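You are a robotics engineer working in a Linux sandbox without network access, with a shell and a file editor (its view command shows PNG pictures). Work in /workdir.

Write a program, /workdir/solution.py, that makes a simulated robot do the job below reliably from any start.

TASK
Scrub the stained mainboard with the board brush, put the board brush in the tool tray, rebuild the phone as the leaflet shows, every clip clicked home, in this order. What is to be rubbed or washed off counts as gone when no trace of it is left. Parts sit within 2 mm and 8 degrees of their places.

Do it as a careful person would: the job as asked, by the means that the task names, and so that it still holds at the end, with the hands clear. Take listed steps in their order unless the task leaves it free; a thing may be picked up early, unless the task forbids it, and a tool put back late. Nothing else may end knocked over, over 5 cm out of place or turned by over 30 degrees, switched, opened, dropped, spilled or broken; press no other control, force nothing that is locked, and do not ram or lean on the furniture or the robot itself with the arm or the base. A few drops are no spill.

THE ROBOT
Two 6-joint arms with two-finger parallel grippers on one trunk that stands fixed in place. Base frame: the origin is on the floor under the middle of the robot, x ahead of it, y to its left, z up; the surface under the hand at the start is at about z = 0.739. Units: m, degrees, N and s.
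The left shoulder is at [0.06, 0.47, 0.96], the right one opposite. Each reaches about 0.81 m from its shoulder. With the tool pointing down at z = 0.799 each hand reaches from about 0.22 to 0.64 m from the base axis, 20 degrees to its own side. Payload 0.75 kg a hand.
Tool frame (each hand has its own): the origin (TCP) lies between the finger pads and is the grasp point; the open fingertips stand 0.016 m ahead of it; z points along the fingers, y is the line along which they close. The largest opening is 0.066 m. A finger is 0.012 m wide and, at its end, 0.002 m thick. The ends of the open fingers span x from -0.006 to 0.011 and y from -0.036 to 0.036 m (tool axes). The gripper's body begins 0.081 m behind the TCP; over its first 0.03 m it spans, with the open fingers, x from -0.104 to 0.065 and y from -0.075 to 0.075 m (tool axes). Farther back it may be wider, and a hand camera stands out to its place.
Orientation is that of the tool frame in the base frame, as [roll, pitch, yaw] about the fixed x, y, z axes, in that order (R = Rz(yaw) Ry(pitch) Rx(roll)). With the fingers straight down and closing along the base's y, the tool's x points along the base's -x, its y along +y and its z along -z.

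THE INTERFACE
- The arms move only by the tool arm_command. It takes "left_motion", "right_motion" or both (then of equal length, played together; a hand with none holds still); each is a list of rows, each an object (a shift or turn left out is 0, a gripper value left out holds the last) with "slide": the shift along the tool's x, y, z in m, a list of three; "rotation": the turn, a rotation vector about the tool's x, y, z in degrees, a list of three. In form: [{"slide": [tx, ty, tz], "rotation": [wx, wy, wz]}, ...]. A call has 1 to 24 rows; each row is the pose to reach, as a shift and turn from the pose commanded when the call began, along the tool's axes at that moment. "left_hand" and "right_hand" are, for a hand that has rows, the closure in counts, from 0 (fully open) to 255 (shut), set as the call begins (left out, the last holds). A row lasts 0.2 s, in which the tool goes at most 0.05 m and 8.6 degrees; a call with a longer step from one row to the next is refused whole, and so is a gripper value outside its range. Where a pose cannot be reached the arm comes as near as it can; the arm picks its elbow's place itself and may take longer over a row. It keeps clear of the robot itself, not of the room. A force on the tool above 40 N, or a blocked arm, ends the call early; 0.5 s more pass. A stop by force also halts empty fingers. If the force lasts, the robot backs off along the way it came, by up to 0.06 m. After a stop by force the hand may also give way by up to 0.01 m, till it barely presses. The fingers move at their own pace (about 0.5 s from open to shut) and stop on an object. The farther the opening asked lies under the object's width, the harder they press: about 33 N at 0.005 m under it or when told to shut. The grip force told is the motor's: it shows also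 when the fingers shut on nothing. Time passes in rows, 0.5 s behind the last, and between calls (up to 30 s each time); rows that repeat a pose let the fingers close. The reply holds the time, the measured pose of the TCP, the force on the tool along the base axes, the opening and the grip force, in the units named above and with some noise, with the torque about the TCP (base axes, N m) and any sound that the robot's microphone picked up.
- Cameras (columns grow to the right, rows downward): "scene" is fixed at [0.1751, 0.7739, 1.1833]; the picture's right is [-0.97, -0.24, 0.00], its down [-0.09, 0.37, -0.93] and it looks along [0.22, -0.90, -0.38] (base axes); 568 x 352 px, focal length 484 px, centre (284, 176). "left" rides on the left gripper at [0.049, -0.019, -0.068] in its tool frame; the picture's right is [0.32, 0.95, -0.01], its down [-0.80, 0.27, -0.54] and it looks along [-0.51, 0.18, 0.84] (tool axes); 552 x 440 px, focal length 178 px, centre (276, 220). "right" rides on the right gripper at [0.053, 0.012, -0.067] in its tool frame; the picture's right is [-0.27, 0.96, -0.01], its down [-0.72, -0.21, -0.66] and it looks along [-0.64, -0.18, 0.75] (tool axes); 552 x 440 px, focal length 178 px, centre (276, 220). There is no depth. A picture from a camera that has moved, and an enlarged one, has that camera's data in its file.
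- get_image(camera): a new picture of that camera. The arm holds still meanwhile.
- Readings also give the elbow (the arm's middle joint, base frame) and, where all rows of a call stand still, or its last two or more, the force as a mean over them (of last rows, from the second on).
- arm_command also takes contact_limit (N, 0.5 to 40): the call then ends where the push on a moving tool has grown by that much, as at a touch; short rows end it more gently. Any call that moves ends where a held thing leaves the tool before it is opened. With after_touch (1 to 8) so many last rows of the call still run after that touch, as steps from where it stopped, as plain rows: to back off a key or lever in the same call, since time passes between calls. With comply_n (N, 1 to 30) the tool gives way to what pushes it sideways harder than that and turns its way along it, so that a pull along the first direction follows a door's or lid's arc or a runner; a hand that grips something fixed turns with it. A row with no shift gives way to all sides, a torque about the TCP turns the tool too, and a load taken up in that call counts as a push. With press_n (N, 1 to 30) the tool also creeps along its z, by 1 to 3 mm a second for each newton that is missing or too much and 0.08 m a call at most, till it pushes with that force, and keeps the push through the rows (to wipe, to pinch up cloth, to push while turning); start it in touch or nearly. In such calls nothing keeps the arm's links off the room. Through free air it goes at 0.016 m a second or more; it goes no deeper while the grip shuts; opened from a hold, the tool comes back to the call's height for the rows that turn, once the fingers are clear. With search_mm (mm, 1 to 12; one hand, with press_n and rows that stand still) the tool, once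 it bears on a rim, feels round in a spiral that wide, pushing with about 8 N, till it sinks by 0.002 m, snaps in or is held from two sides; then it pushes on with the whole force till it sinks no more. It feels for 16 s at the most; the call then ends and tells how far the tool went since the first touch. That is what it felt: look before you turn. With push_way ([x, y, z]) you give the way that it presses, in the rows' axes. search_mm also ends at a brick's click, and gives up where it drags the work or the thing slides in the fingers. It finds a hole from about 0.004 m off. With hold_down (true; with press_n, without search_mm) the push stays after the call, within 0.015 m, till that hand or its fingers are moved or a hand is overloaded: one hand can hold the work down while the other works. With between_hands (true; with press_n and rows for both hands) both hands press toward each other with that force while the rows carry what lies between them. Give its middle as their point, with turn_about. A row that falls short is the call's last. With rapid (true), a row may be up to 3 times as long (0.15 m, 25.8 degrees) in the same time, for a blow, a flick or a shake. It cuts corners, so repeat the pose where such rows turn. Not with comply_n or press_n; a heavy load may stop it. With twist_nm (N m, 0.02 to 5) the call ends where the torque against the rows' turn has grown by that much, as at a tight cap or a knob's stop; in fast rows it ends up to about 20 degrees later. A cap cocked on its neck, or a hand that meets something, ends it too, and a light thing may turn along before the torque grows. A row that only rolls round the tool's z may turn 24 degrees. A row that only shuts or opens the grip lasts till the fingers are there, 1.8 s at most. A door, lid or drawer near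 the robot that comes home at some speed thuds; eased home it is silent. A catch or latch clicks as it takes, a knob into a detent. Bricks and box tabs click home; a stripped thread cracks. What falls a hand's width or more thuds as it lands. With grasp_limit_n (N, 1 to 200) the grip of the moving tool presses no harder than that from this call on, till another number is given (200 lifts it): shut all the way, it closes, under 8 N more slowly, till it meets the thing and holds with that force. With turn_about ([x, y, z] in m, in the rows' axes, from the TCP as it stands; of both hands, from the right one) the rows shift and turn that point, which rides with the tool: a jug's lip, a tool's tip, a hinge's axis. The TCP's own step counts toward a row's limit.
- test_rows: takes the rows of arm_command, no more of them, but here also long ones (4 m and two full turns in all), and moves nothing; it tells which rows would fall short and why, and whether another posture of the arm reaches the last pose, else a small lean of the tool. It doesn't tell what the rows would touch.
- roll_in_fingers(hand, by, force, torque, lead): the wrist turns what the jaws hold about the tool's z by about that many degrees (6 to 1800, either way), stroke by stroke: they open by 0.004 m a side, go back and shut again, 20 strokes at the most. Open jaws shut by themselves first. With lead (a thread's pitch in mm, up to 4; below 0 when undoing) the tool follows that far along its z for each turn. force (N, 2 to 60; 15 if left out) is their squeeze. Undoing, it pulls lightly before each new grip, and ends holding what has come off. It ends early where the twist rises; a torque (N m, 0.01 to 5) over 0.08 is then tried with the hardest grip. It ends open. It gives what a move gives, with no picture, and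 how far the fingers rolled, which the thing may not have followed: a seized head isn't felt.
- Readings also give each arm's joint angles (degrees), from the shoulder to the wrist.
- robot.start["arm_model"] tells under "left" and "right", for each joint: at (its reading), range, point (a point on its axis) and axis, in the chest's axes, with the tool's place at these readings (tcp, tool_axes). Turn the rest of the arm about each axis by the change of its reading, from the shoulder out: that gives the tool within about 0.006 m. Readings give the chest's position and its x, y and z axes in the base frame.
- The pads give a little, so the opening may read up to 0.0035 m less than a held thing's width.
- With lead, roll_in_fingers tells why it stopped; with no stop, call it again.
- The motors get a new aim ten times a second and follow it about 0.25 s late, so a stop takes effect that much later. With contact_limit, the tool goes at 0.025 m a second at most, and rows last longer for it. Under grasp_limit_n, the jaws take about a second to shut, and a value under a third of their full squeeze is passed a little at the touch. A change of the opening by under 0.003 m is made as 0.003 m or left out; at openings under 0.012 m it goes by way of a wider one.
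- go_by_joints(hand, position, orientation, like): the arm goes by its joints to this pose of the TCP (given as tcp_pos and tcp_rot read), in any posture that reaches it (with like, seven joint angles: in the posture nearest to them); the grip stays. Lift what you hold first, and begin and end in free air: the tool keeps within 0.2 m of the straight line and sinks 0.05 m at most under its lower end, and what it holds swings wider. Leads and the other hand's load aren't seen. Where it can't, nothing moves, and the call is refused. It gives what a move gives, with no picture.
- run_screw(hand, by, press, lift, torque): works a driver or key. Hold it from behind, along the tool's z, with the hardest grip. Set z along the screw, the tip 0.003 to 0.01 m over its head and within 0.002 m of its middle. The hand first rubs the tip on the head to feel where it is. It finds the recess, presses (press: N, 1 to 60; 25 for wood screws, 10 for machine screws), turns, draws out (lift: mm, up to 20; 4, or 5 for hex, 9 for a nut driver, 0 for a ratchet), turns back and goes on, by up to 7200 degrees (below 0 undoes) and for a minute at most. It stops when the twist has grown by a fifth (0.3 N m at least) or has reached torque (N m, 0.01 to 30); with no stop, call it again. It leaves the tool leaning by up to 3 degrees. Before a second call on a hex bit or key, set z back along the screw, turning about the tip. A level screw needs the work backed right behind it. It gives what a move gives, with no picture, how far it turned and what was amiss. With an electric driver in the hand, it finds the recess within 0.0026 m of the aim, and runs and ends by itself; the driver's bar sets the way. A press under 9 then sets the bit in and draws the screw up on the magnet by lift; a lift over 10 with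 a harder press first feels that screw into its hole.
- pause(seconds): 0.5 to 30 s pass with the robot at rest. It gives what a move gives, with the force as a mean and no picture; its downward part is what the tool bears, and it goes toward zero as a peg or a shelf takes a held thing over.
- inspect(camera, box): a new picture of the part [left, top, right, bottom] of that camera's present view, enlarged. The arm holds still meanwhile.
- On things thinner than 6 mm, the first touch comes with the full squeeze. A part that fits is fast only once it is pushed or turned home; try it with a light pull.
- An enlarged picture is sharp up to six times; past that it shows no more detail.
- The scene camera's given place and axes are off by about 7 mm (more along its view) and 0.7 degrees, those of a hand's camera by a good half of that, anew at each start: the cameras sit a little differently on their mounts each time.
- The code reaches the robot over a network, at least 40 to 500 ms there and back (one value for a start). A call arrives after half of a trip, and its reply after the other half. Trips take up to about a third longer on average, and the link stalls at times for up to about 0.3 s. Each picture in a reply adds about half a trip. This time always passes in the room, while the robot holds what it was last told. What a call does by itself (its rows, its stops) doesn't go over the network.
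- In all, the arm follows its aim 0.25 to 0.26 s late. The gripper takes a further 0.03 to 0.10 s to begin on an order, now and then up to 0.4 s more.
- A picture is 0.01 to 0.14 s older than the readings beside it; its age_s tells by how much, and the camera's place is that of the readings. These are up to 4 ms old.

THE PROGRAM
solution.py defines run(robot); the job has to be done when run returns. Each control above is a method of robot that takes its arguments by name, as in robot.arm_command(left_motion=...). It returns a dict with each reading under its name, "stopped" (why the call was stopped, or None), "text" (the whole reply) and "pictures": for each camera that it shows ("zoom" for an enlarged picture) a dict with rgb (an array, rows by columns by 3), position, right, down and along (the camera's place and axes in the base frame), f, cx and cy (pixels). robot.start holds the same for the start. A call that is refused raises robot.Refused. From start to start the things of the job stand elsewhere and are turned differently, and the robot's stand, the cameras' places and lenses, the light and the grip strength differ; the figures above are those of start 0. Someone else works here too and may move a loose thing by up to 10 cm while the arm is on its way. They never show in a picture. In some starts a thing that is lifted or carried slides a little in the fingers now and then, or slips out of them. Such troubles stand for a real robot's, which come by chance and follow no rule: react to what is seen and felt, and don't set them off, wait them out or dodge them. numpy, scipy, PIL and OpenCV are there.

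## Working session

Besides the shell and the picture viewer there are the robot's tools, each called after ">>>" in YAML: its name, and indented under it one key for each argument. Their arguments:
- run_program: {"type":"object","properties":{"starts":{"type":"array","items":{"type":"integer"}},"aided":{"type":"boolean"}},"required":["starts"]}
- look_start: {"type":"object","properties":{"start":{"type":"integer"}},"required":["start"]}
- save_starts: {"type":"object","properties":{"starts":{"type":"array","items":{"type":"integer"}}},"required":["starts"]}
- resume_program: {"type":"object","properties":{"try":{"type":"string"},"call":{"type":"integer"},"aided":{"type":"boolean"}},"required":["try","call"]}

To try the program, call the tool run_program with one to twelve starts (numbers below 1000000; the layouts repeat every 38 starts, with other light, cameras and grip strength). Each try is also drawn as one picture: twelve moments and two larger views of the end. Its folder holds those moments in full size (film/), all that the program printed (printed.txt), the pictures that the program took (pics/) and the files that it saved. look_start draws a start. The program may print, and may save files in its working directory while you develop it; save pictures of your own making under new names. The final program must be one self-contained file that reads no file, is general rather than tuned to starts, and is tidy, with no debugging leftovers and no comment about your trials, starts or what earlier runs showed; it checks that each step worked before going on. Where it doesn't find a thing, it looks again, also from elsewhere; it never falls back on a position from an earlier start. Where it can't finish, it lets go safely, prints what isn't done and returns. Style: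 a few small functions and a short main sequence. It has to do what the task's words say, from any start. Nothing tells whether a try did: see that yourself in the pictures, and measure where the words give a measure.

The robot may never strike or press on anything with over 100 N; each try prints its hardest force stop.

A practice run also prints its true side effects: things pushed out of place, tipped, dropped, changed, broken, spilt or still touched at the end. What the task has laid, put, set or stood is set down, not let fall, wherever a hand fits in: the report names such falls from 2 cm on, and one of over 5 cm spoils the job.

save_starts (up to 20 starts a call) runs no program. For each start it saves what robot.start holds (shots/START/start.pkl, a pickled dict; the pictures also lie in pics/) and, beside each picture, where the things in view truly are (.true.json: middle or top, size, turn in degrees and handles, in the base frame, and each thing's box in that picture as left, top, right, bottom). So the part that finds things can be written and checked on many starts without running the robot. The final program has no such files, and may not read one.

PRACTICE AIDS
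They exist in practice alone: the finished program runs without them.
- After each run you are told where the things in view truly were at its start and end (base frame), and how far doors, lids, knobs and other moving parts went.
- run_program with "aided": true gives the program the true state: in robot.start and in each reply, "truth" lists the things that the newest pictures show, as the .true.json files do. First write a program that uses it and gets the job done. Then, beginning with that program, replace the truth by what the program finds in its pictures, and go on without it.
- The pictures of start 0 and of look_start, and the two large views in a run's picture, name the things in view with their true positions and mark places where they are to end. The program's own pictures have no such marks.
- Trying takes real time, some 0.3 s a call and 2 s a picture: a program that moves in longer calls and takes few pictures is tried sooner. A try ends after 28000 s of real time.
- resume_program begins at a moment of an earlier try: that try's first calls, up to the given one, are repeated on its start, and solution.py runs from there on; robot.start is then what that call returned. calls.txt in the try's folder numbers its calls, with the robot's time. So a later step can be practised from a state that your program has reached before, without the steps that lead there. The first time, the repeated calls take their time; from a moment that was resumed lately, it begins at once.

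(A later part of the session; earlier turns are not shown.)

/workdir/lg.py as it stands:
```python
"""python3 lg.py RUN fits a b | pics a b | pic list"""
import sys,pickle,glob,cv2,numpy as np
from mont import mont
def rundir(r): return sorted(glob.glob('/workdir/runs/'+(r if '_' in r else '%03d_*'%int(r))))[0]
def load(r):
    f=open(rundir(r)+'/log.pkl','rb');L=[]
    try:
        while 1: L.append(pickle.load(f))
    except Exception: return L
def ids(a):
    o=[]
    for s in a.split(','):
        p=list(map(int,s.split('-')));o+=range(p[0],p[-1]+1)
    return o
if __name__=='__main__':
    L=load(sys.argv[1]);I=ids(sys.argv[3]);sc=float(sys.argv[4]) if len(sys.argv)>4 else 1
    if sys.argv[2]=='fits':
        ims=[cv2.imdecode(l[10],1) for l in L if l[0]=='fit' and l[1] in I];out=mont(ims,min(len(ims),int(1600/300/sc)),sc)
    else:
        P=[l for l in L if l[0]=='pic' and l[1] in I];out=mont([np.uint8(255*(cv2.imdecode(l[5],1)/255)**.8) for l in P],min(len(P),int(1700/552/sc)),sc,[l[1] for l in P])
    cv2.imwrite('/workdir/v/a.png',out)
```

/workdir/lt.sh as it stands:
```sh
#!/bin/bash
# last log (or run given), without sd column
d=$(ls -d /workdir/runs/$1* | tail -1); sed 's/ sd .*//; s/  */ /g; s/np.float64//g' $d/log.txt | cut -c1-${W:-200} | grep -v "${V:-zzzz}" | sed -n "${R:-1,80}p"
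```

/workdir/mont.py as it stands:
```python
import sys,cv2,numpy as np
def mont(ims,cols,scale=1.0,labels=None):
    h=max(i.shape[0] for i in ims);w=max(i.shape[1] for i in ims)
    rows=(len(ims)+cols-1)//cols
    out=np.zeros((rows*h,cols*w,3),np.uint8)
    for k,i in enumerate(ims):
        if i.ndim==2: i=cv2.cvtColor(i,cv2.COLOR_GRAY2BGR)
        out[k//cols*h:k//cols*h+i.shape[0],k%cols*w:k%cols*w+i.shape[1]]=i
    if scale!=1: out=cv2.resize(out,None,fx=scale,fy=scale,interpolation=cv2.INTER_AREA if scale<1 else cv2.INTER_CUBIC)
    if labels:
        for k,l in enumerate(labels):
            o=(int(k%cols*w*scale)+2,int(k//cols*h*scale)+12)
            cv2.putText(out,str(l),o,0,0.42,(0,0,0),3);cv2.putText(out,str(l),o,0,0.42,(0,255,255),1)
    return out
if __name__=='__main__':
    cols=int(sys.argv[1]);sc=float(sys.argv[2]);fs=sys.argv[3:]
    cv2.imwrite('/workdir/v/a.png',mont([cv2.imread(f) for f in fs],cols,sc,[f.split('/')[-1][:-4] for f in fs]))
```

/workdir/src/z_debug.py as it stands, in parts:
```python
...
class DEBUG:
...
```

```bash
cd /workdir && V='fit\|steer\|CHECK\|before\|cal' R=1,130 W=170 ./lt.sh 029_start35; grep steer runs/029_start3*/log.txt | awk '{print $3}' | tr '\n' ' '
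```

```text
[68] plan selfie camera right [ 0. 25.] 7.9 [0.49 0.66 0. ]
[103] opening 7.8 7.9
[108] held [ 2. -0.36 -0.26 0.24 0.69 0.15] 7.2
[135] hover [ 0.38 0.32 3.63 -0.55 -0.58 -0.15] [-0.7 -0.9 -1.3]
[163] hover [ 0.45 0.32 3.63 -0.61 -0.73 -0.1 ] [-2.4 -0.4 -0.4]
[201] hover [ 0.49 0.27 3.65 -0.67 -0.86 -0.2 ] [-1.9 0.1 -2. ]
[206] hover [ 0.03 0.15 3.55 -0.83 -0.87 -0.15] [-0.8 -0.3 -1.7]
[216] laid [-2.51 -1.64 0.37 -0.19 -0.26 -0.13] [ -67.8 6.4 4. -178. ] tilt 0 h 5
[230] press [-71. 10.5 9.2] [-225. 12.] [ 1.98 -1.24 0.39] [ 2.95 -1.41 -0.09] 3:2.5/1 10:0.4/6 16:-0.1/10 22:-0.3/16 28:-0.2/21 34:-0.1/26 10:-0.3/11
[240] PRESSED selfie camera 2 [-2.56 -1.65 0.51 -0.73 -0.7 -0.24] [ -66.8 7.3 4. -176. ] tilt 0 h 5 t 284.2 10.782025567
[240] plan coin motor left [-135. 30.] 9.8 [0.56 0.56 0. ]
[270] opening 8.7 9.8
[274] held [-0.21 -0.54 -0.43 0.36 -1.01 0.19] 8.7
[329] hover [-0.11 -0.4 7.41 1.02 -0.33 -0.11] [ 3.6 -6.9 -1.7]
[334] hover [ 0.18 -0.19 7.09 1.22 -0.44 -0.08] [-0.1 3.2 -0.7]
[344] laid [-0.25 -0.09 0.4 -2.64 2.86 -0.08] [-66.9 -23.7 3. 152. ] tilt 5 h 4
[360] TEXT ['stopped in row 3 (left hand): the force on the tool passed its limit at 40 N (the readings are from after the stop); the commanded pose is now the measured o
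[360] TROUBLE coin motor stopped in row 3 (left hand): the force on the tool passed its limit at 40 N (the readings are from after the stop); the commanded pose is now th
[363] plan earpiece right [-180. 45.] 13.8 [2.54 2.61 0. ]
[403] opening 13.100000000000001 13.8
[408] held [-0.26 0.27 -0.14 1.6 1.06 -1.28] 13.100000000000001
[430] hover [ 0.09 0.1 6.08 -0.17 -0.44 0.11] [ 0.8 -0.1 4.6]
[440] laid [ 0.24 -0.12 0.26 2.68 -5.42 0.13] [-67.3 -7.7 3. -1. ] tilt 0 h 3
[456] press [-63. -12. 7.9] [-225. -12.] [-1.68 0.84 0.05] [-1.99 1.39 -0.25] 3:2.3/2 10:0.1/5 16:-0.2/12 22:-0.3/21 28:-0.4/26 34:-0.2/32 10:-0.3/8
[466] PRESSED earpiece 0 [ 0.41 -0.5 -0.36 -0.82 -0.3 -0.06] [-67.3 -8.7 3. -0. ] tilt 0 h 3 t 553.5 15.123750716
[466] plan wide camera right [ 0. 15.] 10.8 [0.25 0.23 0. ]
[518] opening 10.1 10.8
[523] held [ 0.32 -0.13 -0.48 0.28 1.33 -0.08] 10.1
[566] hover [ 0.07 -0.82 7.33 -1.6 -0.45 0.13] [ 6.9 4.4 -4.8]
[596] hover [ 0.53 0.24 6.86 -1.64 -0.86 -0.13] [ 5.4 4.3 -5.4]
[638] hover [-0.51 0.1 6.37 -1.8 -0.66 -0.09] [ 3.5 3.5 -2.4]
[647] hover [ 0.11 0.15 6.71 -1.51 -1.51 -0.02] [ 0. -0.5 -0.7]
[657] laid [-0.46 0.31 1.18 1.76 1.85 -0.24] [-47.2 22.7 4. 180. ] tilt 0 h 6
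[668] TEXT ['heard: snap']
[673] press [-52. 26. 10.6] [-225. 12.] [ 1.23 -1.24 0.27] [ 1.74 -1.51 0.03] 3:3.6/3 10:0.3/7CLICK 16:-0.0/13 22:-0.0/18 28:0.1/20 34:0.0/26 10:0.0/8
[683] PRESSED wide camera 2 [-0.07 -0.14 -0.17 -0.4 0.66 -0.01] [-48.2 22.7 3. 180. ] tilt 0 h 6 t 785.0 18.327235833
[683] plan main camera right [-90. 0.] 12.8 [0. 0.02 0. ]
[728] opening 12.3 12.8
[733] held [-0.12 -0.88 -0.69 -1.16 -0.09 0.67] 12.200000000000001
[768] hover [-0.05 -0.22 8.09 -1.39 -1.67 0.02] [ 3.8 5.1 -4.6]
[778] laid [-0.09 -0.18 0.92 -0.17 1.14 -1.06] [-63.3 22.2 4. 179. ] tilt 0 h 7
[786] TEXT ['heard: snap']
[790] press [-67.5 26. 11. ] [-225. 12.] [ 2.22 -1.05 0.77] [ 2.81 -1.31 -0.33] 3:1.7/2 10:0.8/6 16:-0.2/12CLICK 22:-0.3/17 28:-0.2/21 34:-0.3/26 10:-0.2/7
[800] PRESSED main camera 2 [ 0.04 0. -0.27 0.53 0.93 -0.7 ] [-63.3 22.2 3. 179. ] tilt 0 h 6 t 919.4 20.764512562
[800] TROUBLE stained mainboard no arm can carry the stained mainboard to its place
[803] plan loudspeaker right [-180. 25.] 26.4 [0.59 0.71 0. ]
[847] opening 25.8 26.4
[851] held [ 0.6 0.02 0.14 -0.07 -2.31 -0.12] 25.8
[870] hover [-0.05 0.2 6.68 -0.36 -1.75 0.12] [ 6.1 6.5 -6.3]
[880] laid [-0.03 0.24 1.26 -0.25 -0.69 0.47] [ 63.7 18.8 4. 180. ] tilt 0 h 5
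[891] TEXT ['heard: snap']
[895] press [65.6 13.6 8.8] [-240. -12.] [ 1.12 -1.34 1.12] [ 0.9 -1.11 -0.17] 3:1.6/5 10:1.1/12 16:0.1/18CLICK 22:0.0/23 28:-0.1/31 34:-0.2/38 10:0.1/9
[905] PRESSED loudspeaker 1 [ 0.27 0.09 0.05 0.04 -0.33 0.39] [ 62.7 18.8 3. 180. ] tilt 0 h 4 t 1048.9 23.227517442
[905] TROUBLE charging board no arm can carry the charging board to its place
[908] plan flat battery right [-180. 0.] 54.8 [0.05 0.03 0. ]
[931] opening 54.1 54.8
[936] held [-0.43 -0. -0.1 -0.85 -0.5 0.23] 54.1
[963] hover [ 0.14 -0.07 6.95 0.28 -0.89 0.03] [ 6.1 5.8 -5.8]
[973] TROUBLE flat battery the flat battery is not where it was
[976] plan link ribbon right [0. 0.] 6 [0.06 0.03 0. ]
[992] opening 5.1000000000000005 6
[996] held [ 0.33 -0.13 0.04 0.27 -0.11 -0.03] 5.1000000000000005
[1038] hover [-0.15 -0.5 5.59 -1.17 -0.28 -0.03] [-0.8 0.9 -0.3]
[1051] hover [-0.09 -0.11 6.74 -1.77 -0.2 0.23] [ 4.9 3.4 -5.3]
[1061] laid [ 0.22 -0.07 1.59 -2.21 -0.06 0.09] [ 27. -28. 7. 180.] tilt 0 h 2
[1075] press [ 52.2 -24.4 8.5] [-225. 12.] [ 4.21 -2.86 -1.76] [ 4.99 -2.7 -2.44] 3:3.2/3 10:-1.8/4 16:-2.1/8 22:-2.3/12 28:-2.4/16 34:-2.4/20 10:-2.6/4
[1106] press [ -7.8 -24.4 8.5] [-225. 12.] [ 0.89 -0.09 2.06] [ 1.27 -0.62 1.96] 3:2.2/2 10:2.1/9 16:2.0/12 22:2.0/18 28:2.0/22 34:2.0/26 10:1.7/9
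[1124] press [ 22.2 -24.4 8.4] [-225. 12.] [ 2.23 -2.66 -1.67] [ 3.67 -2.43 -1.98] 3:2.7/4 10:-1.7/3 16:-1.9/10 22:-2.0/16 28:-2.1/18 34:-2.0/22 10:-2.0/4
[1134] PRESSED link ribbon 1 [ 2.32 0.72 -2.76 -7. 0.05 -0.02] [ 18. -29.6 3. 180. ] tilt 0 h 1 t 1322.0 28.021851702
[1134] plan board shield right [-90. 0.] 32.2 [0.01 0.21 0. ]
[1148] opening 31.7 32.2
[1153] held [ 0.05 -0.06 0.05 -0.19 0. -0.55] 31.7
[1154] TEXT ['stopped in row 4 (right hand): the held thing left the tool; the commanded pose is now the measured one']
[1154] TROUBLE board shield stopped in row 4 (right hand): the held thing left the tool; the commanded pose is now the measured one
[1157] plan fingerprint sensor right [-30. 15.] 11.8 [0.14 0.14 0. ]
[1215] opening 11.0 11.8
[1220] held [ 3.1 -2.02 4.5 2.71 -0.16 0.21] 11.0
[1269] hover [ 0.28 0.66 6.33 -1.72 0.65 0.04] [ 1.6 1.5 -5.9]
[1292] hover [-0.04 -0.07 6.39 -2.19 0.63 0.01] [1.6 0.5 3.4]
[1297] TROUBLE fingerprint sensor the phone frame is not where it was
[1300] plan back cover right [-180. 0.] 49.3 [0.11 0.02 0. ]
[1323] opening 48.099999999999994 49.3
[1327] held [ 0.23 -0.91 -0.1 -0.24 0.08 -0.56] 48.099999999999994
[1365] hover [ 0.22 -0.13 4.7 0.83 -0.47 -0.2 ] [ 6.5 5.8 -3.2]
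[1377] hover [-0.15 -0.07 4.4 0.39 0.01 0.22] [ 1.4 2.2 -1.9]
[1394] hover [ 0.24 0.15 4.49 -0.42 -0.05 0.08] [ 5.5 5. -6.1]
[1399] TROUBLE back cover the phone frame is not where it was
[1402] plan camera bezel right [-90. 0.] 33.9 [0. 0.02 0. ]
[1418] opening 33.300000000000004 33.9
[1422] held [-0.03 -0.86 0.26 -0.4 0.19 0.03] 33.300000000000004
[1470] hover [-0.07 0.18 2.35 -0.48 0.46 -0.09] [-0.5 -0.3 -1.6]
[1475] TROUBLE camera bezel the phone frame is not where it was
4 17 12 26 36 3 3 1 14 39 3 5 2 23 6 4 3 37 28 27 40 7 5 2 31 20 1 23 9 3 4 2 8 12 1 2 27 11 3 18 5 1 1 5 40 34 21 9 1 22 10 15 1 2 33 0 2 7 1 9 1 5 40 16 1 2 1 8 5 1 0 11 4 3 0 20 9 6 1 28 12 7 2 4 31 3 1 11 17 3 8 6 1 3 18 11 6 
```

```bash
cd /workdir
cat > st.py <<'E'
import lg,sys,numpy as np
np.set_printoptions(precision=2,suppress=True,linewidth=200,floatmode='fixed',sign=' ')
L=[l for l in lg.load(sys.argv[1]) if l[0]=='steer']
for l in L:
    if l[1] in lg.ids(sys.argv[2]):
        print('call',l[1],np.round(l[2][0][1]))
        T=l[2][:int(sys.argv[3])]
        for a,b in zip(T,T[1:]): print(a[0][:3],'dq',b[1]-a[1],'lead',b[2]-b[1])
E
grep steer runs/029_start35/log.txt | awk '$3>25' | cut -c1-150 | sed 's/  */ /g'; python3 st.py 029_start35 99-103,201 16
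```

```text
[161] steer 26 from [-0.03 -0.5 -0.53 -0.03 0.8 0.15] to [-0.02 -0.46 -0.39 0.03 0.82 0.01] q [ 39. 39. 92. 32. 40. -79.]
[199] steer 36 from [-0.08 -0.55 -0.53 -0.1 0.94 0.1 ] to [-0.15 -0.37 -0.41 -0.06 0.96 0.1 ] q [ 39. 39. 92. 32. 40. -79.]
[326] steer 39 from [-3.27 -2.73 -3.26 -0.13 0.12 -0.17] to [-0.32 -0.05 -0.65 0.41 -0.78 0.15] q [60. 56. 60. -1. 34. 3.]
[516] steer 37 from [ 2.09 -1.96 -0.81 -0.14 -0.56 -0.06] to [-0.41 0.18 -0.8 0.47 -0.83 0.27] q [51. 64. 44. -7. 60. 18.]
[564] steer 28 from [ 5.75 -2.45 4.74 -0.2 -0.68 -0.31] to [ 0.18 0.26 -0.73 0.67 1.36 -0.09] q [ 39. 40. 87. 16. 45. -65.]
[593] steer 27 from [-0.65 0.49 -0.96 0.72 1.5 -0.13] to [ 0.08 -0.33 -0.12 0.48 1.69 0.09] q [ 39. 40. 87. 16. 44. -66.]
[636] steer 40 from [-0.17 -0.56 -0.46 0.44 1.8 0.13] to [0.55 0.32 0.21 0.73 1.69 0.05] q [ 39. 40. 87. 16. 44. -65.]
[726] steer 31 from [-0.89 -0.99 -0.9 0.03 0.16 -0.08] to [-0.46 -0.16 -0.62 0.4 -2.02 0.15] q [ 37. 61. 49. -3. 73. -12.]
[1036] steer 27 from [ 4.73 0.63 -0.26 0.72 -0.01 -0.05] to [ 0.22 0.23 0.24 0.1 0.78 -0.02] q [ 41. 33. 100. -2. 48. -51.]
[1212] steer 40 from [ 1.63 5.1 -0.88 0.04 -0.13 0.48] to [ 2.57 -0.23 3.46 1.97 -0.85 0.35] q [54. 59. 54. -4. 55. -2.]
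[1267] steer 34 from [ 2.93 -5.01 1.35 -0.32 -0.43 -0.42] to [ 0.15 -0.17 -0.31 1.93 0.16 0.03] q [ 46. 34. 100. -10. 32. 5.]
[1468] steer 33 from [ 2. -2.87 -0.23 0.09 -0.26 -0.57] to [ 0.16 -0.34 -0.11 0.83 0.22 0.01] q [44. 47. 71. -3. 63. 43.]
call 101 [ 45.00  63.00  47.00   9.00  49.00 -25.00]
[ 1.53  0.04  0.21] dq [ 0.01  0.00 -0.13  0.12  0.00 -0.02] lead [-0.01 -1.42 -0.32  0.14 -0.44 -0.39]
[ 0.82 -0.39 -0.64] dq [-0.01  0.17 -0.01  0.09 -0.23 -0.45] lead [ 0.01 -0.69 -0.44 -0.07 -0.25  0.03]
[ 0.56 -0.42  0.86] dq [-0.01  0.02  0.02  0.01  0.39 -0.01] lead [ 0.01 -2.31 -0.47 -0.11 -0.58  0.14]
[ 2.06 -0.63  1.69] dq [ 0.01  0.02 -0.24 -0.12  0.01 -0.03] lead [-0.01 -2.42 -0.21  0.04 -0.73  0.14]
[ 0.99 -0.37  0.54] dq [-0.02 -0.02  0.05 -0.10 -0.70  0.21] lead [ 0.02 -1.52 -0.50  0.11  0.10  0.03]
[-1.22  0.61 -0.31] dq [ 0.03 -0.01  0.00  0.32  0.12 -0.00] lead [-0.03 -1.53 -0.45  0.02  0.22 -0.15]
[-0.92 -0.66 -0.40] dq [ 0.00  0.00  0.00  0.00  0.00  0.00] lead [ 0.00 -1.54 -0.45 -0.34  0.23 -0.03]
[-0.92 -0.66 -0.40] dq [-0.00  0.01 -0.02 -0.01  0.09  0.00] lead [ 0.00 -1.54 -0.43 -0.36  0.17 -0.03]
[-0.69 -0.67 -0.31] dq [ 0.00 -0.02  0.01 -0.94  0.11  0.28] lead [-0.00 -1.51 -0.46  0.56  0.07 -0.31]
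[-0.03  1.81  0.14] dq [ 0.00  0.02 -0.02  0.30  0.27 -0.01] lead [-0.00 -1.56 -0.43  0.56 -0.21 -0.34]
[ 0.80  0.77  0.50] dq [-0.01 -0.01  0.02  0.12  0.03  0.00] lead [ 0.01 -1.53 -0.47  0.45 -0.42 -0.36]
[ 0.96  0.50  0.52] dq [ 0.00  0.00  0.00  0.00  0.00  0.00] lead [ 0.00 -1.54 -0.45  0.50 -0.47 -0.42]
[ 0.96  0.50  0.52] dq [ 0.01 -0.00  0.01  0.00  0.00  0.00] lead [-0.01 -1.53 -0.46  0.51 -0.49 -0.45]
[ 0.99  0.43  0.53] dq [ 0.00  0.00  0.00  0.00  0.00  0.00] lead [ 0.00 -1.54 -0.45  0.51 -0.52 -0.45]
[ 0.99  0.43  0.53] dq [ 0.00  0.00  0.00  0.00  0.00  0.00] lead [ 0.00 -1.54 -0.45  0.52 -0.54 -0.48]
```

```bash
cd /workdir && python3 st.py 029_start35 199 8;  python3 st.py 029_start35 326,636 22
```

```text
call 199 [ 39.00  39.00  92.00  32.00  40.00 -79.00]
[-0.08 -0.55 -0.53] dq [-0.00  0.01  0.00 -0.02 -0.01 -0.01] lead [ 0.00 -1.26 -0.45 -0.35 -0.31  0.29]
[-0.05 -0.47 -0.39] dq [ 0.00 -0.01  0.01 -0.01 -0.03  0.00] lead [-0.00 -1.24 -0.46 -0.32 -0.29  0.25]
[-0.10 -0.44 -0.40] dq [ 0.00  0.00  0.00  0.00  0.00  0.00] lead [ 0.00 -1.25 -0.45 -0.33 -0.29  0.26]
[-0.10 -0.44 -0.40] dq [ 0.00  0.00  0.00  0.00  0.00  0.00] lead [ 0.00 -1.25 -0.45 -0.34 -0.30  0.26]
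[-0.10 -0.44 -0.40] dq [ 0.00  0.00  0.00  0.00  0.00  0.00] lead [ 0.00 -1.25 -0.45 -0.35 -0.30  0.27]
[-0.10 -0.44 -0.40] dq [ 0.00  0.00  0.00  0.00  0.00  0.00] lead [ 0.00 -1.25 -0.45 -0.35 -0.30  0.28]
[-0.10 -0.44 -0.40] dq [ 0.00  0.00  0.00  0.00  0.00  0.00] lead [ 0.00 -1.25 -0.45 -0.36 -0.30  0.28]
call 326 [60.00 56.00 60.00 -2.00 33.00  4.00]
[-3.27 -2.73 -3.26] dq [-0.00  0.31 -0.03  1.31  0.72 -1.20] lead [ 0.00 -0.59 -0.42  0.11  0.04  0.17]
[ 0.07  0.00  1.55] dq [ 0.01 -0.08 -0.03  0.10  0.38  0.20] lead [-0.01 -2.57 -0.42 -0.15 -0.36  0.36]
[ 0.92  0.39  1.12] dq [ 0.02 -0.11  0.00 -0.18 -0.12 -0.00] lead [-0.02 -2.48 -0.45 -0.14 -0.40  0.37]
[ 0.14  0.24 -0.40] dq [-0.00 -0.01  0.02 -0.03 -0.17  0.48] lead [ 0.00 -1.50 -0.47 -0.19 -0.11  0.03]
[-0.35  0.16 -0.66] dq [-0.00 -0.00  0.01  0.05  0.00 -0.36] lead [ 0.00 -1.50 -0.46 -0.19 -0.04 -0.05]
[-0.32  0.21 -0.66] dq [ 0.00  0.00  0.00  0.00  0.00  0.00] lead [ 0.00 -1.51 -0.45 -0.21 -0.04  0.25]
[-0.32  0.21 -0.66] dq [ 0.00  0.00  0.00  0.00  0.00  0.00] lead [ 0.00 -1.51 -0.45 -0.21 -0.04  0.26]
[-0.32  0.21 -0.66] dq [ 0.00  0.00  0.00  0.00  0.00  0.00] lead [ 0.00 -1.51 -0.45 -0.22 -0.03  0.27]
[-0.32  0.21 -0.66] dq [ 0.00  0.00  0.00  0.00  0.00  0.00] lead [ 0.00 -1.51 -0.45 -0.22 -0.03  0.28]
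[-0.32  0.21 -0.66] dq [ 0.00  0.00  0.00  0.00  0.00  0.00] lead [ 0.00 -1.51 -0.45 -0.23 -0.03  0.29]
[-0.32  0.21 -0.66] dq [ 0.00  0.00  0.00  0.00  0.00  0.00] lead [ 0.00 -1.51 -0.45 -0.23 -0.02  0.30]
[-0.32  0.21 -0.66] dq [ 0.00  0.00  0.00  0.00  0.00  0.00] lead [ 0.00 -1.51 -0.45 -0.23 -0.02  0.30]
[-0.32  0.21 -0.66] dq [ 0.00  0.00  0.00  0.00  0.00  0.00] lead [ 0.00 -1.51 -0.45 -0.24 -0.01  0.31]
[-0.32  0.21 -0.66] dq [ 0.00  0.00  0.00  0.00  0.00  0.00] lead [ 0.00 -1.51 -0.45 -0.24 -0.01  0.32]
[-0.32  0.21 -0.66] dq [ 0.00  0.00  0.00  0.00  0.00  0.00] lead [ 0.00 -1.51 -0.45 -0.25 -0.01  0.33]
[-0.32  0.21 -0.66] dq [ 0.00  0.00  0.00  0.00  0.00  0.00] lead [ 0.00 -1.51 -0.45 -0.25 -0.00  0.34]
[-0.32  0.21 -0.66] dq [ 0.00  0.00  0.00  0.00  0.00  0.00] lead [ 0.00 -1.51 -0.45 -0.25  0.00  0.34]
[-0.32  0.21 -0.66] dq [ 0.00  0.00  0.00  0.00  0.00  0.00] lead [ 0.00 -1.51 -0.45 -0.26  0.01  0.35]
[-0.32  0.21 -0.66] dq [ 0.00  0.00  0.00  0.00  0.00  0.00] lead [ 0.00 -1.51 -0.45 -0.26  0.01  0.36]
[-0.32  0.21 -0.66] dq [ 0.00  0.00  0.00  0.00  0.00  0.00] lead [ 0.00 -1.51 -0.45 -0.27  0.01  0.37]
[-0.32  0.21 -0.66] dq [ 0.00  0.00  0.00  0.00  0.00  0.00] lead [ 0.00 -1.51 -0.45 -0.27  0.02  0.38]
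call 636 [ 39.00  40.00  87.00  16.00  44.00 -66.00]
[-0.17 -0.56 -0.46] dq [ 0.01  0.01 -0.03 -0.61  0.08  0.26] lead [-0.20 -1.47  0.13  0.00 -0.42  0.35]
[ 0.38  0.79 -0.08] dq [ 0.00 -0.00  0.01  0.59 -0.00 -0.17] lead [-0.20 -1.45  0.08 -0.26 -0.43  0.18]
[ 0.06 -0.67 -0.40] dq [-0.00  0.00  0.01  0.09 -0.01 -0.03] lead [-0.19 -1.46  0.09 -0.69 -0.47  0.45]
[ 0.01 -0.84 -0.42] dq [ 0.02 -0.00 -0.01 -0.60 -0.28 -0.01] lead [-0.22 -1.45  0.11 -0.10 -0.21  0.47]
[-0.65  0.77 -0.29] dq [-0.02  0.00  0.01  0.12  0.49  0.43] lead [-0.18 -1.46  0.09  0.03 -0.46  0.28]
[ 1.11  0.04 -0.06] dq [ 0.01  0.01  0.00  0.01 -0.28 -0.10] lead [-0.20 -1.47  0.10  0.07 -0.53 -0.18]
[ 0.16  0.29 -0.07] dq [ 0.00 -0.00  0.00 -0.00 -0.01 -0.20] lead [-0.20 -1.46  0.10  0.05 -0.38  0.00]
[ 0.12  0.31 -0.08] dq [-0.00  0.01  0.03 -0.00  0.00 -0.00] lead [-0.20 -1.46  0.07  0.06 -0.37  0.16]
[ 0.34  0.32  0.12] dq [ 0.00  0.01 -0.00  0.00 -0.01 -0.00] lead [-0.20 -1.47  0.10  0.11 -0.48  0.07]
[ 0.35  0.32  0.20] dq [ 0.00  0.00  0.00  0.00  0.00  0.00] lead [-0.20 -1.46  0.10  0.12 -0.49  0.05]
[ 0.35  0.32  0.20] dq [ 0.00  0.00  0.00  0.00  0.00  0.00] lead [-0.20 -1.46  0.10  0.13 -0.49  0.04]
[ 0.35  0.32  0.20] dq [ 0.00  0.00  0.00  0.00  0.00  0.00] lead [-0.20 -1.46  0.10  0.14 -0.50  0.03]
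[ 0.35  0.32  0.20] dq [ 0.00  0.00  0.00  0.00  0.00  0.00] lead [-0.20 -1.46  0.10  0.15 -0.50  0.02]
[ 0.35  0.32  0.20] dq [ 0.01 -0.00  0.01  0.00  0.00  0.00] lead [-0.20 -1.45  0.09  0.15 -0.51  0.01]
[ 0.41  0.26  0.21] dq [ 0.00  0.00  0.00  0.00  0.00  0.00] lead [-0.20 -1.46  0.10  0.13 -0.54  0.02]
[ 0.41  0.26  0.21] dq [ 0.00  0.00  0.00  0.00  0.00  0.00] lead [-0.20 -1.46  0.10  0.14 -0.54  0.01]
[ 0.41  0.26  0.21] dq [ 0.00  0.00  0.00  0.00  0.00  0.00] lead [-0.20 -1.46  0.10  0.15 -0.54  0.00]
[ 0.41  0.26  0.21] dq [-0.01 -0.00  0.01 -0.00  0.00 -0.00] lead [-0.19 -1.45  0.09  0.16 -0.55 -0.00]
[ 0.46  0.32  0.21] dq [ 0.00  0.00  0.00  0.00  0.00  0.00] lead [-0.20 -1.46  0.10  0.21 -0.56 -0.08]
[ 0.46  0.32  0.21] dq [ 0.00  0.00  0.00  0.00  0.00  0.00] lead [-0.20 -1.46  0.10  0.22 -0.57 -0.09]
[ 0.46  0.32  0.21] dq [ 0.00  0.00  0.00  0.00  0.00  0.00] lead [-0.20 -1.46  0.10  0.22 -0.57 -0.10]
```

```bash
cd /workdir && grep fit runs/029_start36/log.txt | sed 's/ sd .*//; s/  */ /g' | sed -n '17,40p'; python3 lg.py 029_start36 fits 17-36 
```

```text
[72] fit 17 pic 33 l selfie camera q 0.71 s 0.4 [-0.47 -0.3 -0.06 -0. 0. -0.21]
[75] fit 18 pic 34 l selfie camera q 0.66 s 3.1 [0.63 0.8 0.45 0.06 0. 0.03]
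[78] fit 19 pic 35 l selfie camera q 0.64 s 1.6 [ 0.16 -0.34 0.13 -0.04 0.01 -0.01]
[82] fit 20 pic 36 l selfie camera q 0.61 s 1.0 [ 0.16 0. -0.08 0. -0. -0.04]
[84] fit 21 pic 37 l selfie camera held q 0.54 s 0.5 [-0.09 -0.25 -0.04 -0.14 -0.04 -0.2 ]
[87] fit 22 pic 38 l selfie camera held q 0.53 s 0.3 [-0.01 -0.06 -0.06 -0.4 -0.23 -0.12]
[92] fit 23 pic 40 l phone frame q 0.75 s 1.8 [ 0.08 0.52 0.28 0.12 -0.03 -0.06]
[96] fit 24 pic 42 l phone frame q 0.71 s 1.4 [-0. 0. -0.18 0.06 0.05 0.04]
[100] fit 25 pic 44 l selfie camera held q 0.49 s 0.6 [-0. 0.07 0.04 0.19 0.04 0.15]
[100] fit 26 pic 44 l phone frame q 0.71 s 2.9 [-0.68 0.15 -0.12 -0.04 0.05 0.03]
[109] fit 27 pic 46 l selfie camera held q 0.47 s 0.4 [ 0.01 -0.06 -0.06 -0.3 0.06 0.01]
[109] fit 28 pic 46 l phone frame q 0.68 s 0.8 [-0.01 -0.06 0.1 -0.02 -0.01 0.01]
[114] fit 29 pic 47 l phone frame q 0.77 s 1.5 [ 0.1 0.2 0.18 0.04 -0.02 -0.04]
[115] fit 30 pic 48 l selfie camera q 0.11 s 9.4 [ 6.49 -3.08 -6.01 2.17 3.1 -0.4 ]
[121] fit 31 pic 49 l coin motor q 0.41 s 1.0 [-1.36 0.94 0.06 0.01 0.01 0.06]
[124] fit 32 pic 50 l coin motor q 0.46 s 1.3 [ 0.3 0.25 0.15 0.02 -0.01 0.06]
[127] fit 33 pic 51 l coin motor q 0.44 s 1.1 [ 0.21 -0.11 -0.08 0. 0. 0. ]
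[139] fit 34 pic 52 l coin motor q 0.54 s 0.9 [ 0.14 -0.09 0.03 -0. -0. -0.04]
[141] fit 35 pic 53 l coin motor held q 0.49 s 1.5 [ 0.24 0.9 -0.15 0.02 -0.17 -0.04]
[144] fit 36 pic 54 l coin motor held q 0.47 s 0.6 [ 0.01 0.06 -0.06 0.87 -0.51 -0. ]
[151] fit 37 pic 55 l earpiece q 0.81 s 0.7 [ 0.62 -0.75 -0.08 0. 0. 0.28]
[154] fit 38 pic 56 l earpiece q 0.78 s 1.1 [-0.34 -0.12 0.21 -0.01 0.01 0. ]
[157] fit 39 pic 57 l earpiece q 0.83 s 0.7 [-0.15 0.02 0.03 0. -0. -0. ]
[165] fit 40 pic 58 l earpiece q 0.85 s 1.1 [-0.12 0.1 0.1 0.01 -0. -0.01]
```

View /workdir/v/a.png

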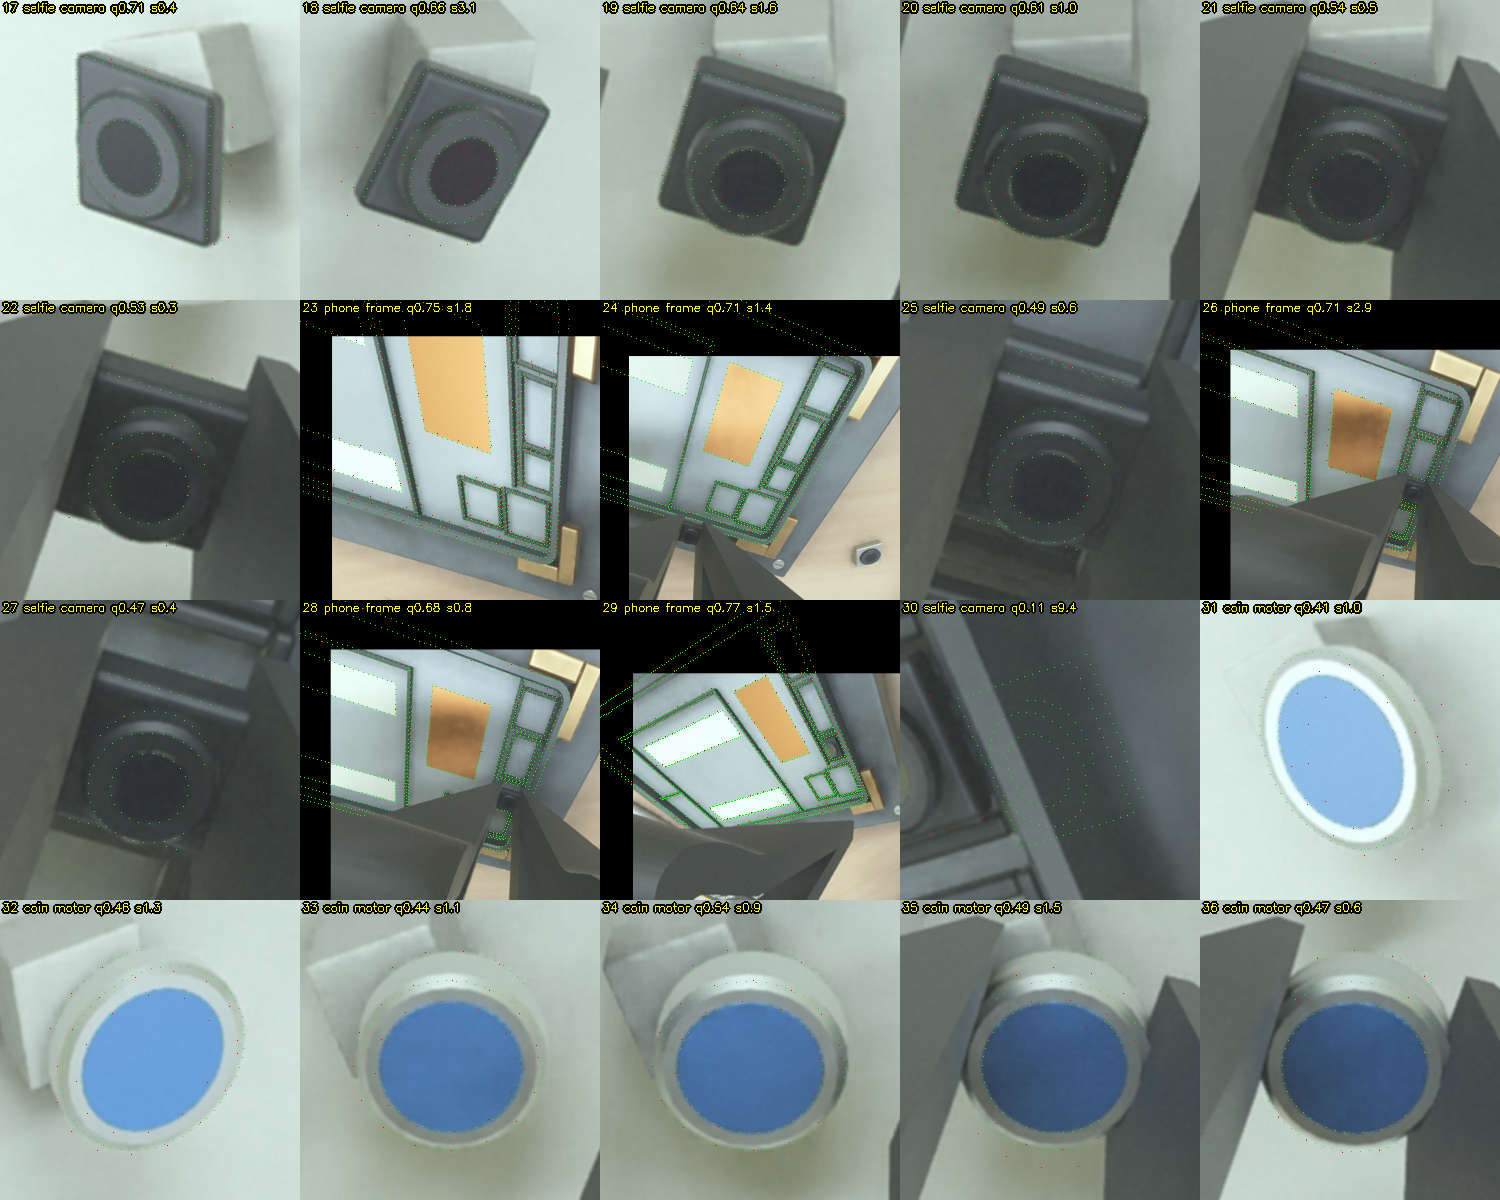

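```bash
cd /workdir && grep 'fit.*\(mainb\|ribbon\|charging\)' runs/029_start36/log.txt | sed 's/  */ /g' | cut -c1-130; python3 lg.py 029_start36 fits $(grep 'fit.*\(mainb\|ribbon\|charging\)' runs/029_start36/log.txt | grep -v held| awk '{print $3}' | sed -n '1p;2p;5p;6p;9p;13p;14p;21p;22p' | paste -sd,) 1.75
```

```text
[438] fit 100 pic 124 l stained mainboard q 0.69 s 7.0 [-0.29 -0.81 3.13 0.07 0. 0.26] sd [1.59 1.67 0.45 0.14 0.12 1.51]
[441] fit 101 pic 125 l stained mainboard q 0.66 s 5.1 [ 1.39 -0.05 0.06 0.1 -0.14 0.06] sd [0.28 0.31 0.27 0.12 0.12 0.09]
[444] fit 102 pic 126 l stained mainboard q 0.65 s 3.5 [-0.44 -0.42 -0.44 -0.03 0.03 0.03] sd [0.2 0.22 0.21 0.1 0.11 0.07]
[450] fit 103 pic 127 l stained mainboard q 0.67 s 1.4 [-0.04 -0.05 -0.22 -0.02 0.01 0.03] sd [0.16 0.17 0.17 0.09 0.1 0.06]
[453] fit 104 pic 128 l stained mainboard held q 0.64 s 3.6 [-0.32 1.03 0.81 0.22 0.78 -0.01] sd [0.7 0.7 0.26 1. 1. 2. ]
[456] fit 105 pic 129 l stained mainboard held q 0.62 s 1.6 [-0.05 0.28 -0.01 -1.41 -0.22 -0.09] sd [0.2 0.21 0.13 2. 2.02 1. ]
[469] fit 108 pic 135 l stained mainboard held q 0.61 s 2.6 [ 0.06 -0.02 0.01 0.72 -0.27 0.09] sd [0.06 0.07 0.09 0.33 0.39 0.21]
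[492] fit 110 pic 137 l stained mainboard held q 0.52 s 2.9 [-0.01 0.02 0.14 0.34 0.53 -0.05] sd [0.06 0.06 0.08 0.33 0.37 0.21]
[498] fit 113 pic 139 l stained mainboard q 0.66 s 1.1 [-0.66 -0.25 0.87 0.04 0.84 0.27] sd [0.8 0.81 1.51 3. 3. 2. ]
[502] fit 115 pic 141 l stained mainboard q 0.67 s 4.8 [ 0.92 0. -0.59 -0.05 -0.67 -0.12] sd [0.22 0.2 0.24 0.17 0.2 0.11]
[528] fit 118 pic 144 l stained mainboard q 0.67 s 2.0 [-0.75 -1.12 1.6 0.26 0.41 0.51] sd [0.81 0.82 1.51 2. 2. 2. ]
[532] fit 120 pic 146 l stained mainboard q 0.63 s 3.9 [ 0.7 0.17 -0.59 -0.24 -0.51 -0.21] sd [0.22 0.2 0.24 0.17 0.2 0.11]
[657] fit 144 pic 172 l charging board q 0.72 s 1.6 [-1.02 -1.08 0.52 0.03 -0.01 -0.03] sd [1.58 1.62 0.41 0.13 0.13 1.51]
[660] fit 145 pic 173 l charging board q 0.69 s 1.7 [0.09 0.05 0.41 0.07 0.03 0.05] sd [0.28 0.31 0.3 0.12 0.13 0.16]
[663] fit 146 pic 174 l charging board q 0.71 s 0.6 [ 0.07 0.1 -0.01 0.02 -0.01 -0.01] sd [0.21 0.21 0.23 0.11 0.12 0.11]
[671] fit 147 pic 175 l charging board q 0.70 s 1.1 [ 0.07 0.17 0.04 0.03 -0.01 -0.01] sd [0.17 0.18 0.19 0.1 0.12 0.09]
[674] fit 148 pic 176 l charging board held q 0.68 s 1.8 [ 0.63 0.86 0.22 0.52 -0.21 0.1 ] sd [0.7 0.7 0.26 1. 1. 2. ]
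[677] fit 149 pic 177 l charging board held q 0.71 s 0.3 [ 0.02 -0.05 0.05 -0.08 -0.08 -0.01] sd [0.21 0.24 0.21 2.01 2.03 1.01]
[690] fit 152 pic 183 l charging board held q 0.55 s 1.9 [ 0.01 -0.08 0.05 -0.57 0.24 -0.13] sd [0.07 0.13 0.17 0.37 0.48 0.25]
[724] fit 154 pic 185 l charging board held q 0.56 s 0.8 [ 0.01 -0.04 0.06 -0.25 0.12 0.03] sd [0.06 0.12 0.15 0.37 0.44 0.24]
[730] fit 157 pic 187 l charging board q 0.68 s 0.9 [-0.52 0.17 -0.35 -0.37 0.39 -0.91] sd [0.79 0.8 1.51 3. 3. 2. ]
[734] fit 159 pic 189 l charging board q 0.66 s 1.5 [ 0.04 -0.07 -0.3 0.34 -0.23 0.29] sd [0.24 0.2 0.29 0.52 0.39 0.28]
[754] fit 162 pic 192 l charging board q 0.67 s 0.7 [-0.05 0.3 0.5 -0.8 0.18 -0.6 ] sd [0.81 0.81 1.51 2. 2. 2. ]
[758] fit 164 pic 194 l charging board q 0.60 s 2.9 [ 0.16 -0.19 0.06 1.25 -0.06 0.54] sd [0.24 0.21 0.29 0.48 0.38 0.26]
[765] fit 165 pic 195 r link ribbon q 0.76 s 0.7 [-0.67 -0.57 0.13 0.01 0.03 0.43] sd [1.6 1.65 0.48 0.14 0.13 1.5 ]
[768] fit 166 pic 196 r link ribbon q 0.78 s 1.5 [ 0.15 -0.46 0.14 -0.02 0.01 -0.03] sd [0.37 0.33 0.37 0.14 0.13 0.12]
[771] fit 167 pic 197 r link ribbon q 0.82 s 1.4 [-0.07 0.39 -0.12 0.03 0.01 0.05] sd [0.3 0.31 0.3 0.15 0.13 0.09]
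[785] fit 168 pic 198 r link ribbon q 0.81 s 1.0 [ 0.01 0.16 -0.08 0.01 0. 0.03] sd [0.22 0.22 0.23 0.15 0.12 0.07]
[788] fit 169 pic 199 r link ribbon held q 0.84 s 2.2 [ 1.19 -0.8 -0.01 0.01 -0.24 -1.62] sd [0.7 0.7 0.27 1. 1. 2. ]
[791] fit 170 pic 200 r link ribbon held q 0.84 s 0.4 [ 0. 0.01 -0. -0.27 -0.63 0.18] sd [0.21 0.21 0.28 2.23 2.19 1.02]
[805] fit 173 pic 206 r link ribbon held q 0.91 s 0.7 [-0.02 0.03 0.02 -0.28 0.3 0.03] sd [0.08 0.09 0.28 2.06 1.49 0.35]
[824] fit 175 pic 208 r link ribbon held q 0.91 s 0.2 [-0. -0.01 0.01 -0.15 0.01 -0. ] sd [0.07 0.09 0.28 1.93 1.27 0.32]
[832] fit 178 pic 210 l link ribbon q 0.88 s 0.7 [-0.03 0.13 0.75 1.13 0.51 0.25] sd [0.78 0.78 1.51 3. 3. 2. ]
[836] fit 180 pic 212 l link ribbon q 0.86 s 0.9 [ 0.18 0.05 -0.42 -0.13 -0.24 0. ] sd [0.48 0.22 0.66 1.61 0.43 0.11]
[898] fit 185 pic 217 l link ribbon q 0.63 s 2.9 [-0.71 -0.58 3.73 1.41 -1.38 -0.15] sd [0.83 0.83 1.51 2. 2. 2. ]
[902] fit 187 pic 219 l link ribbon q 0.58 s 4.6 [-0.12 -0.62 -0.49 1.88 0.12 -0.19] sd [0.39 0.23 0.77 1.76 0.75 0.14]
```

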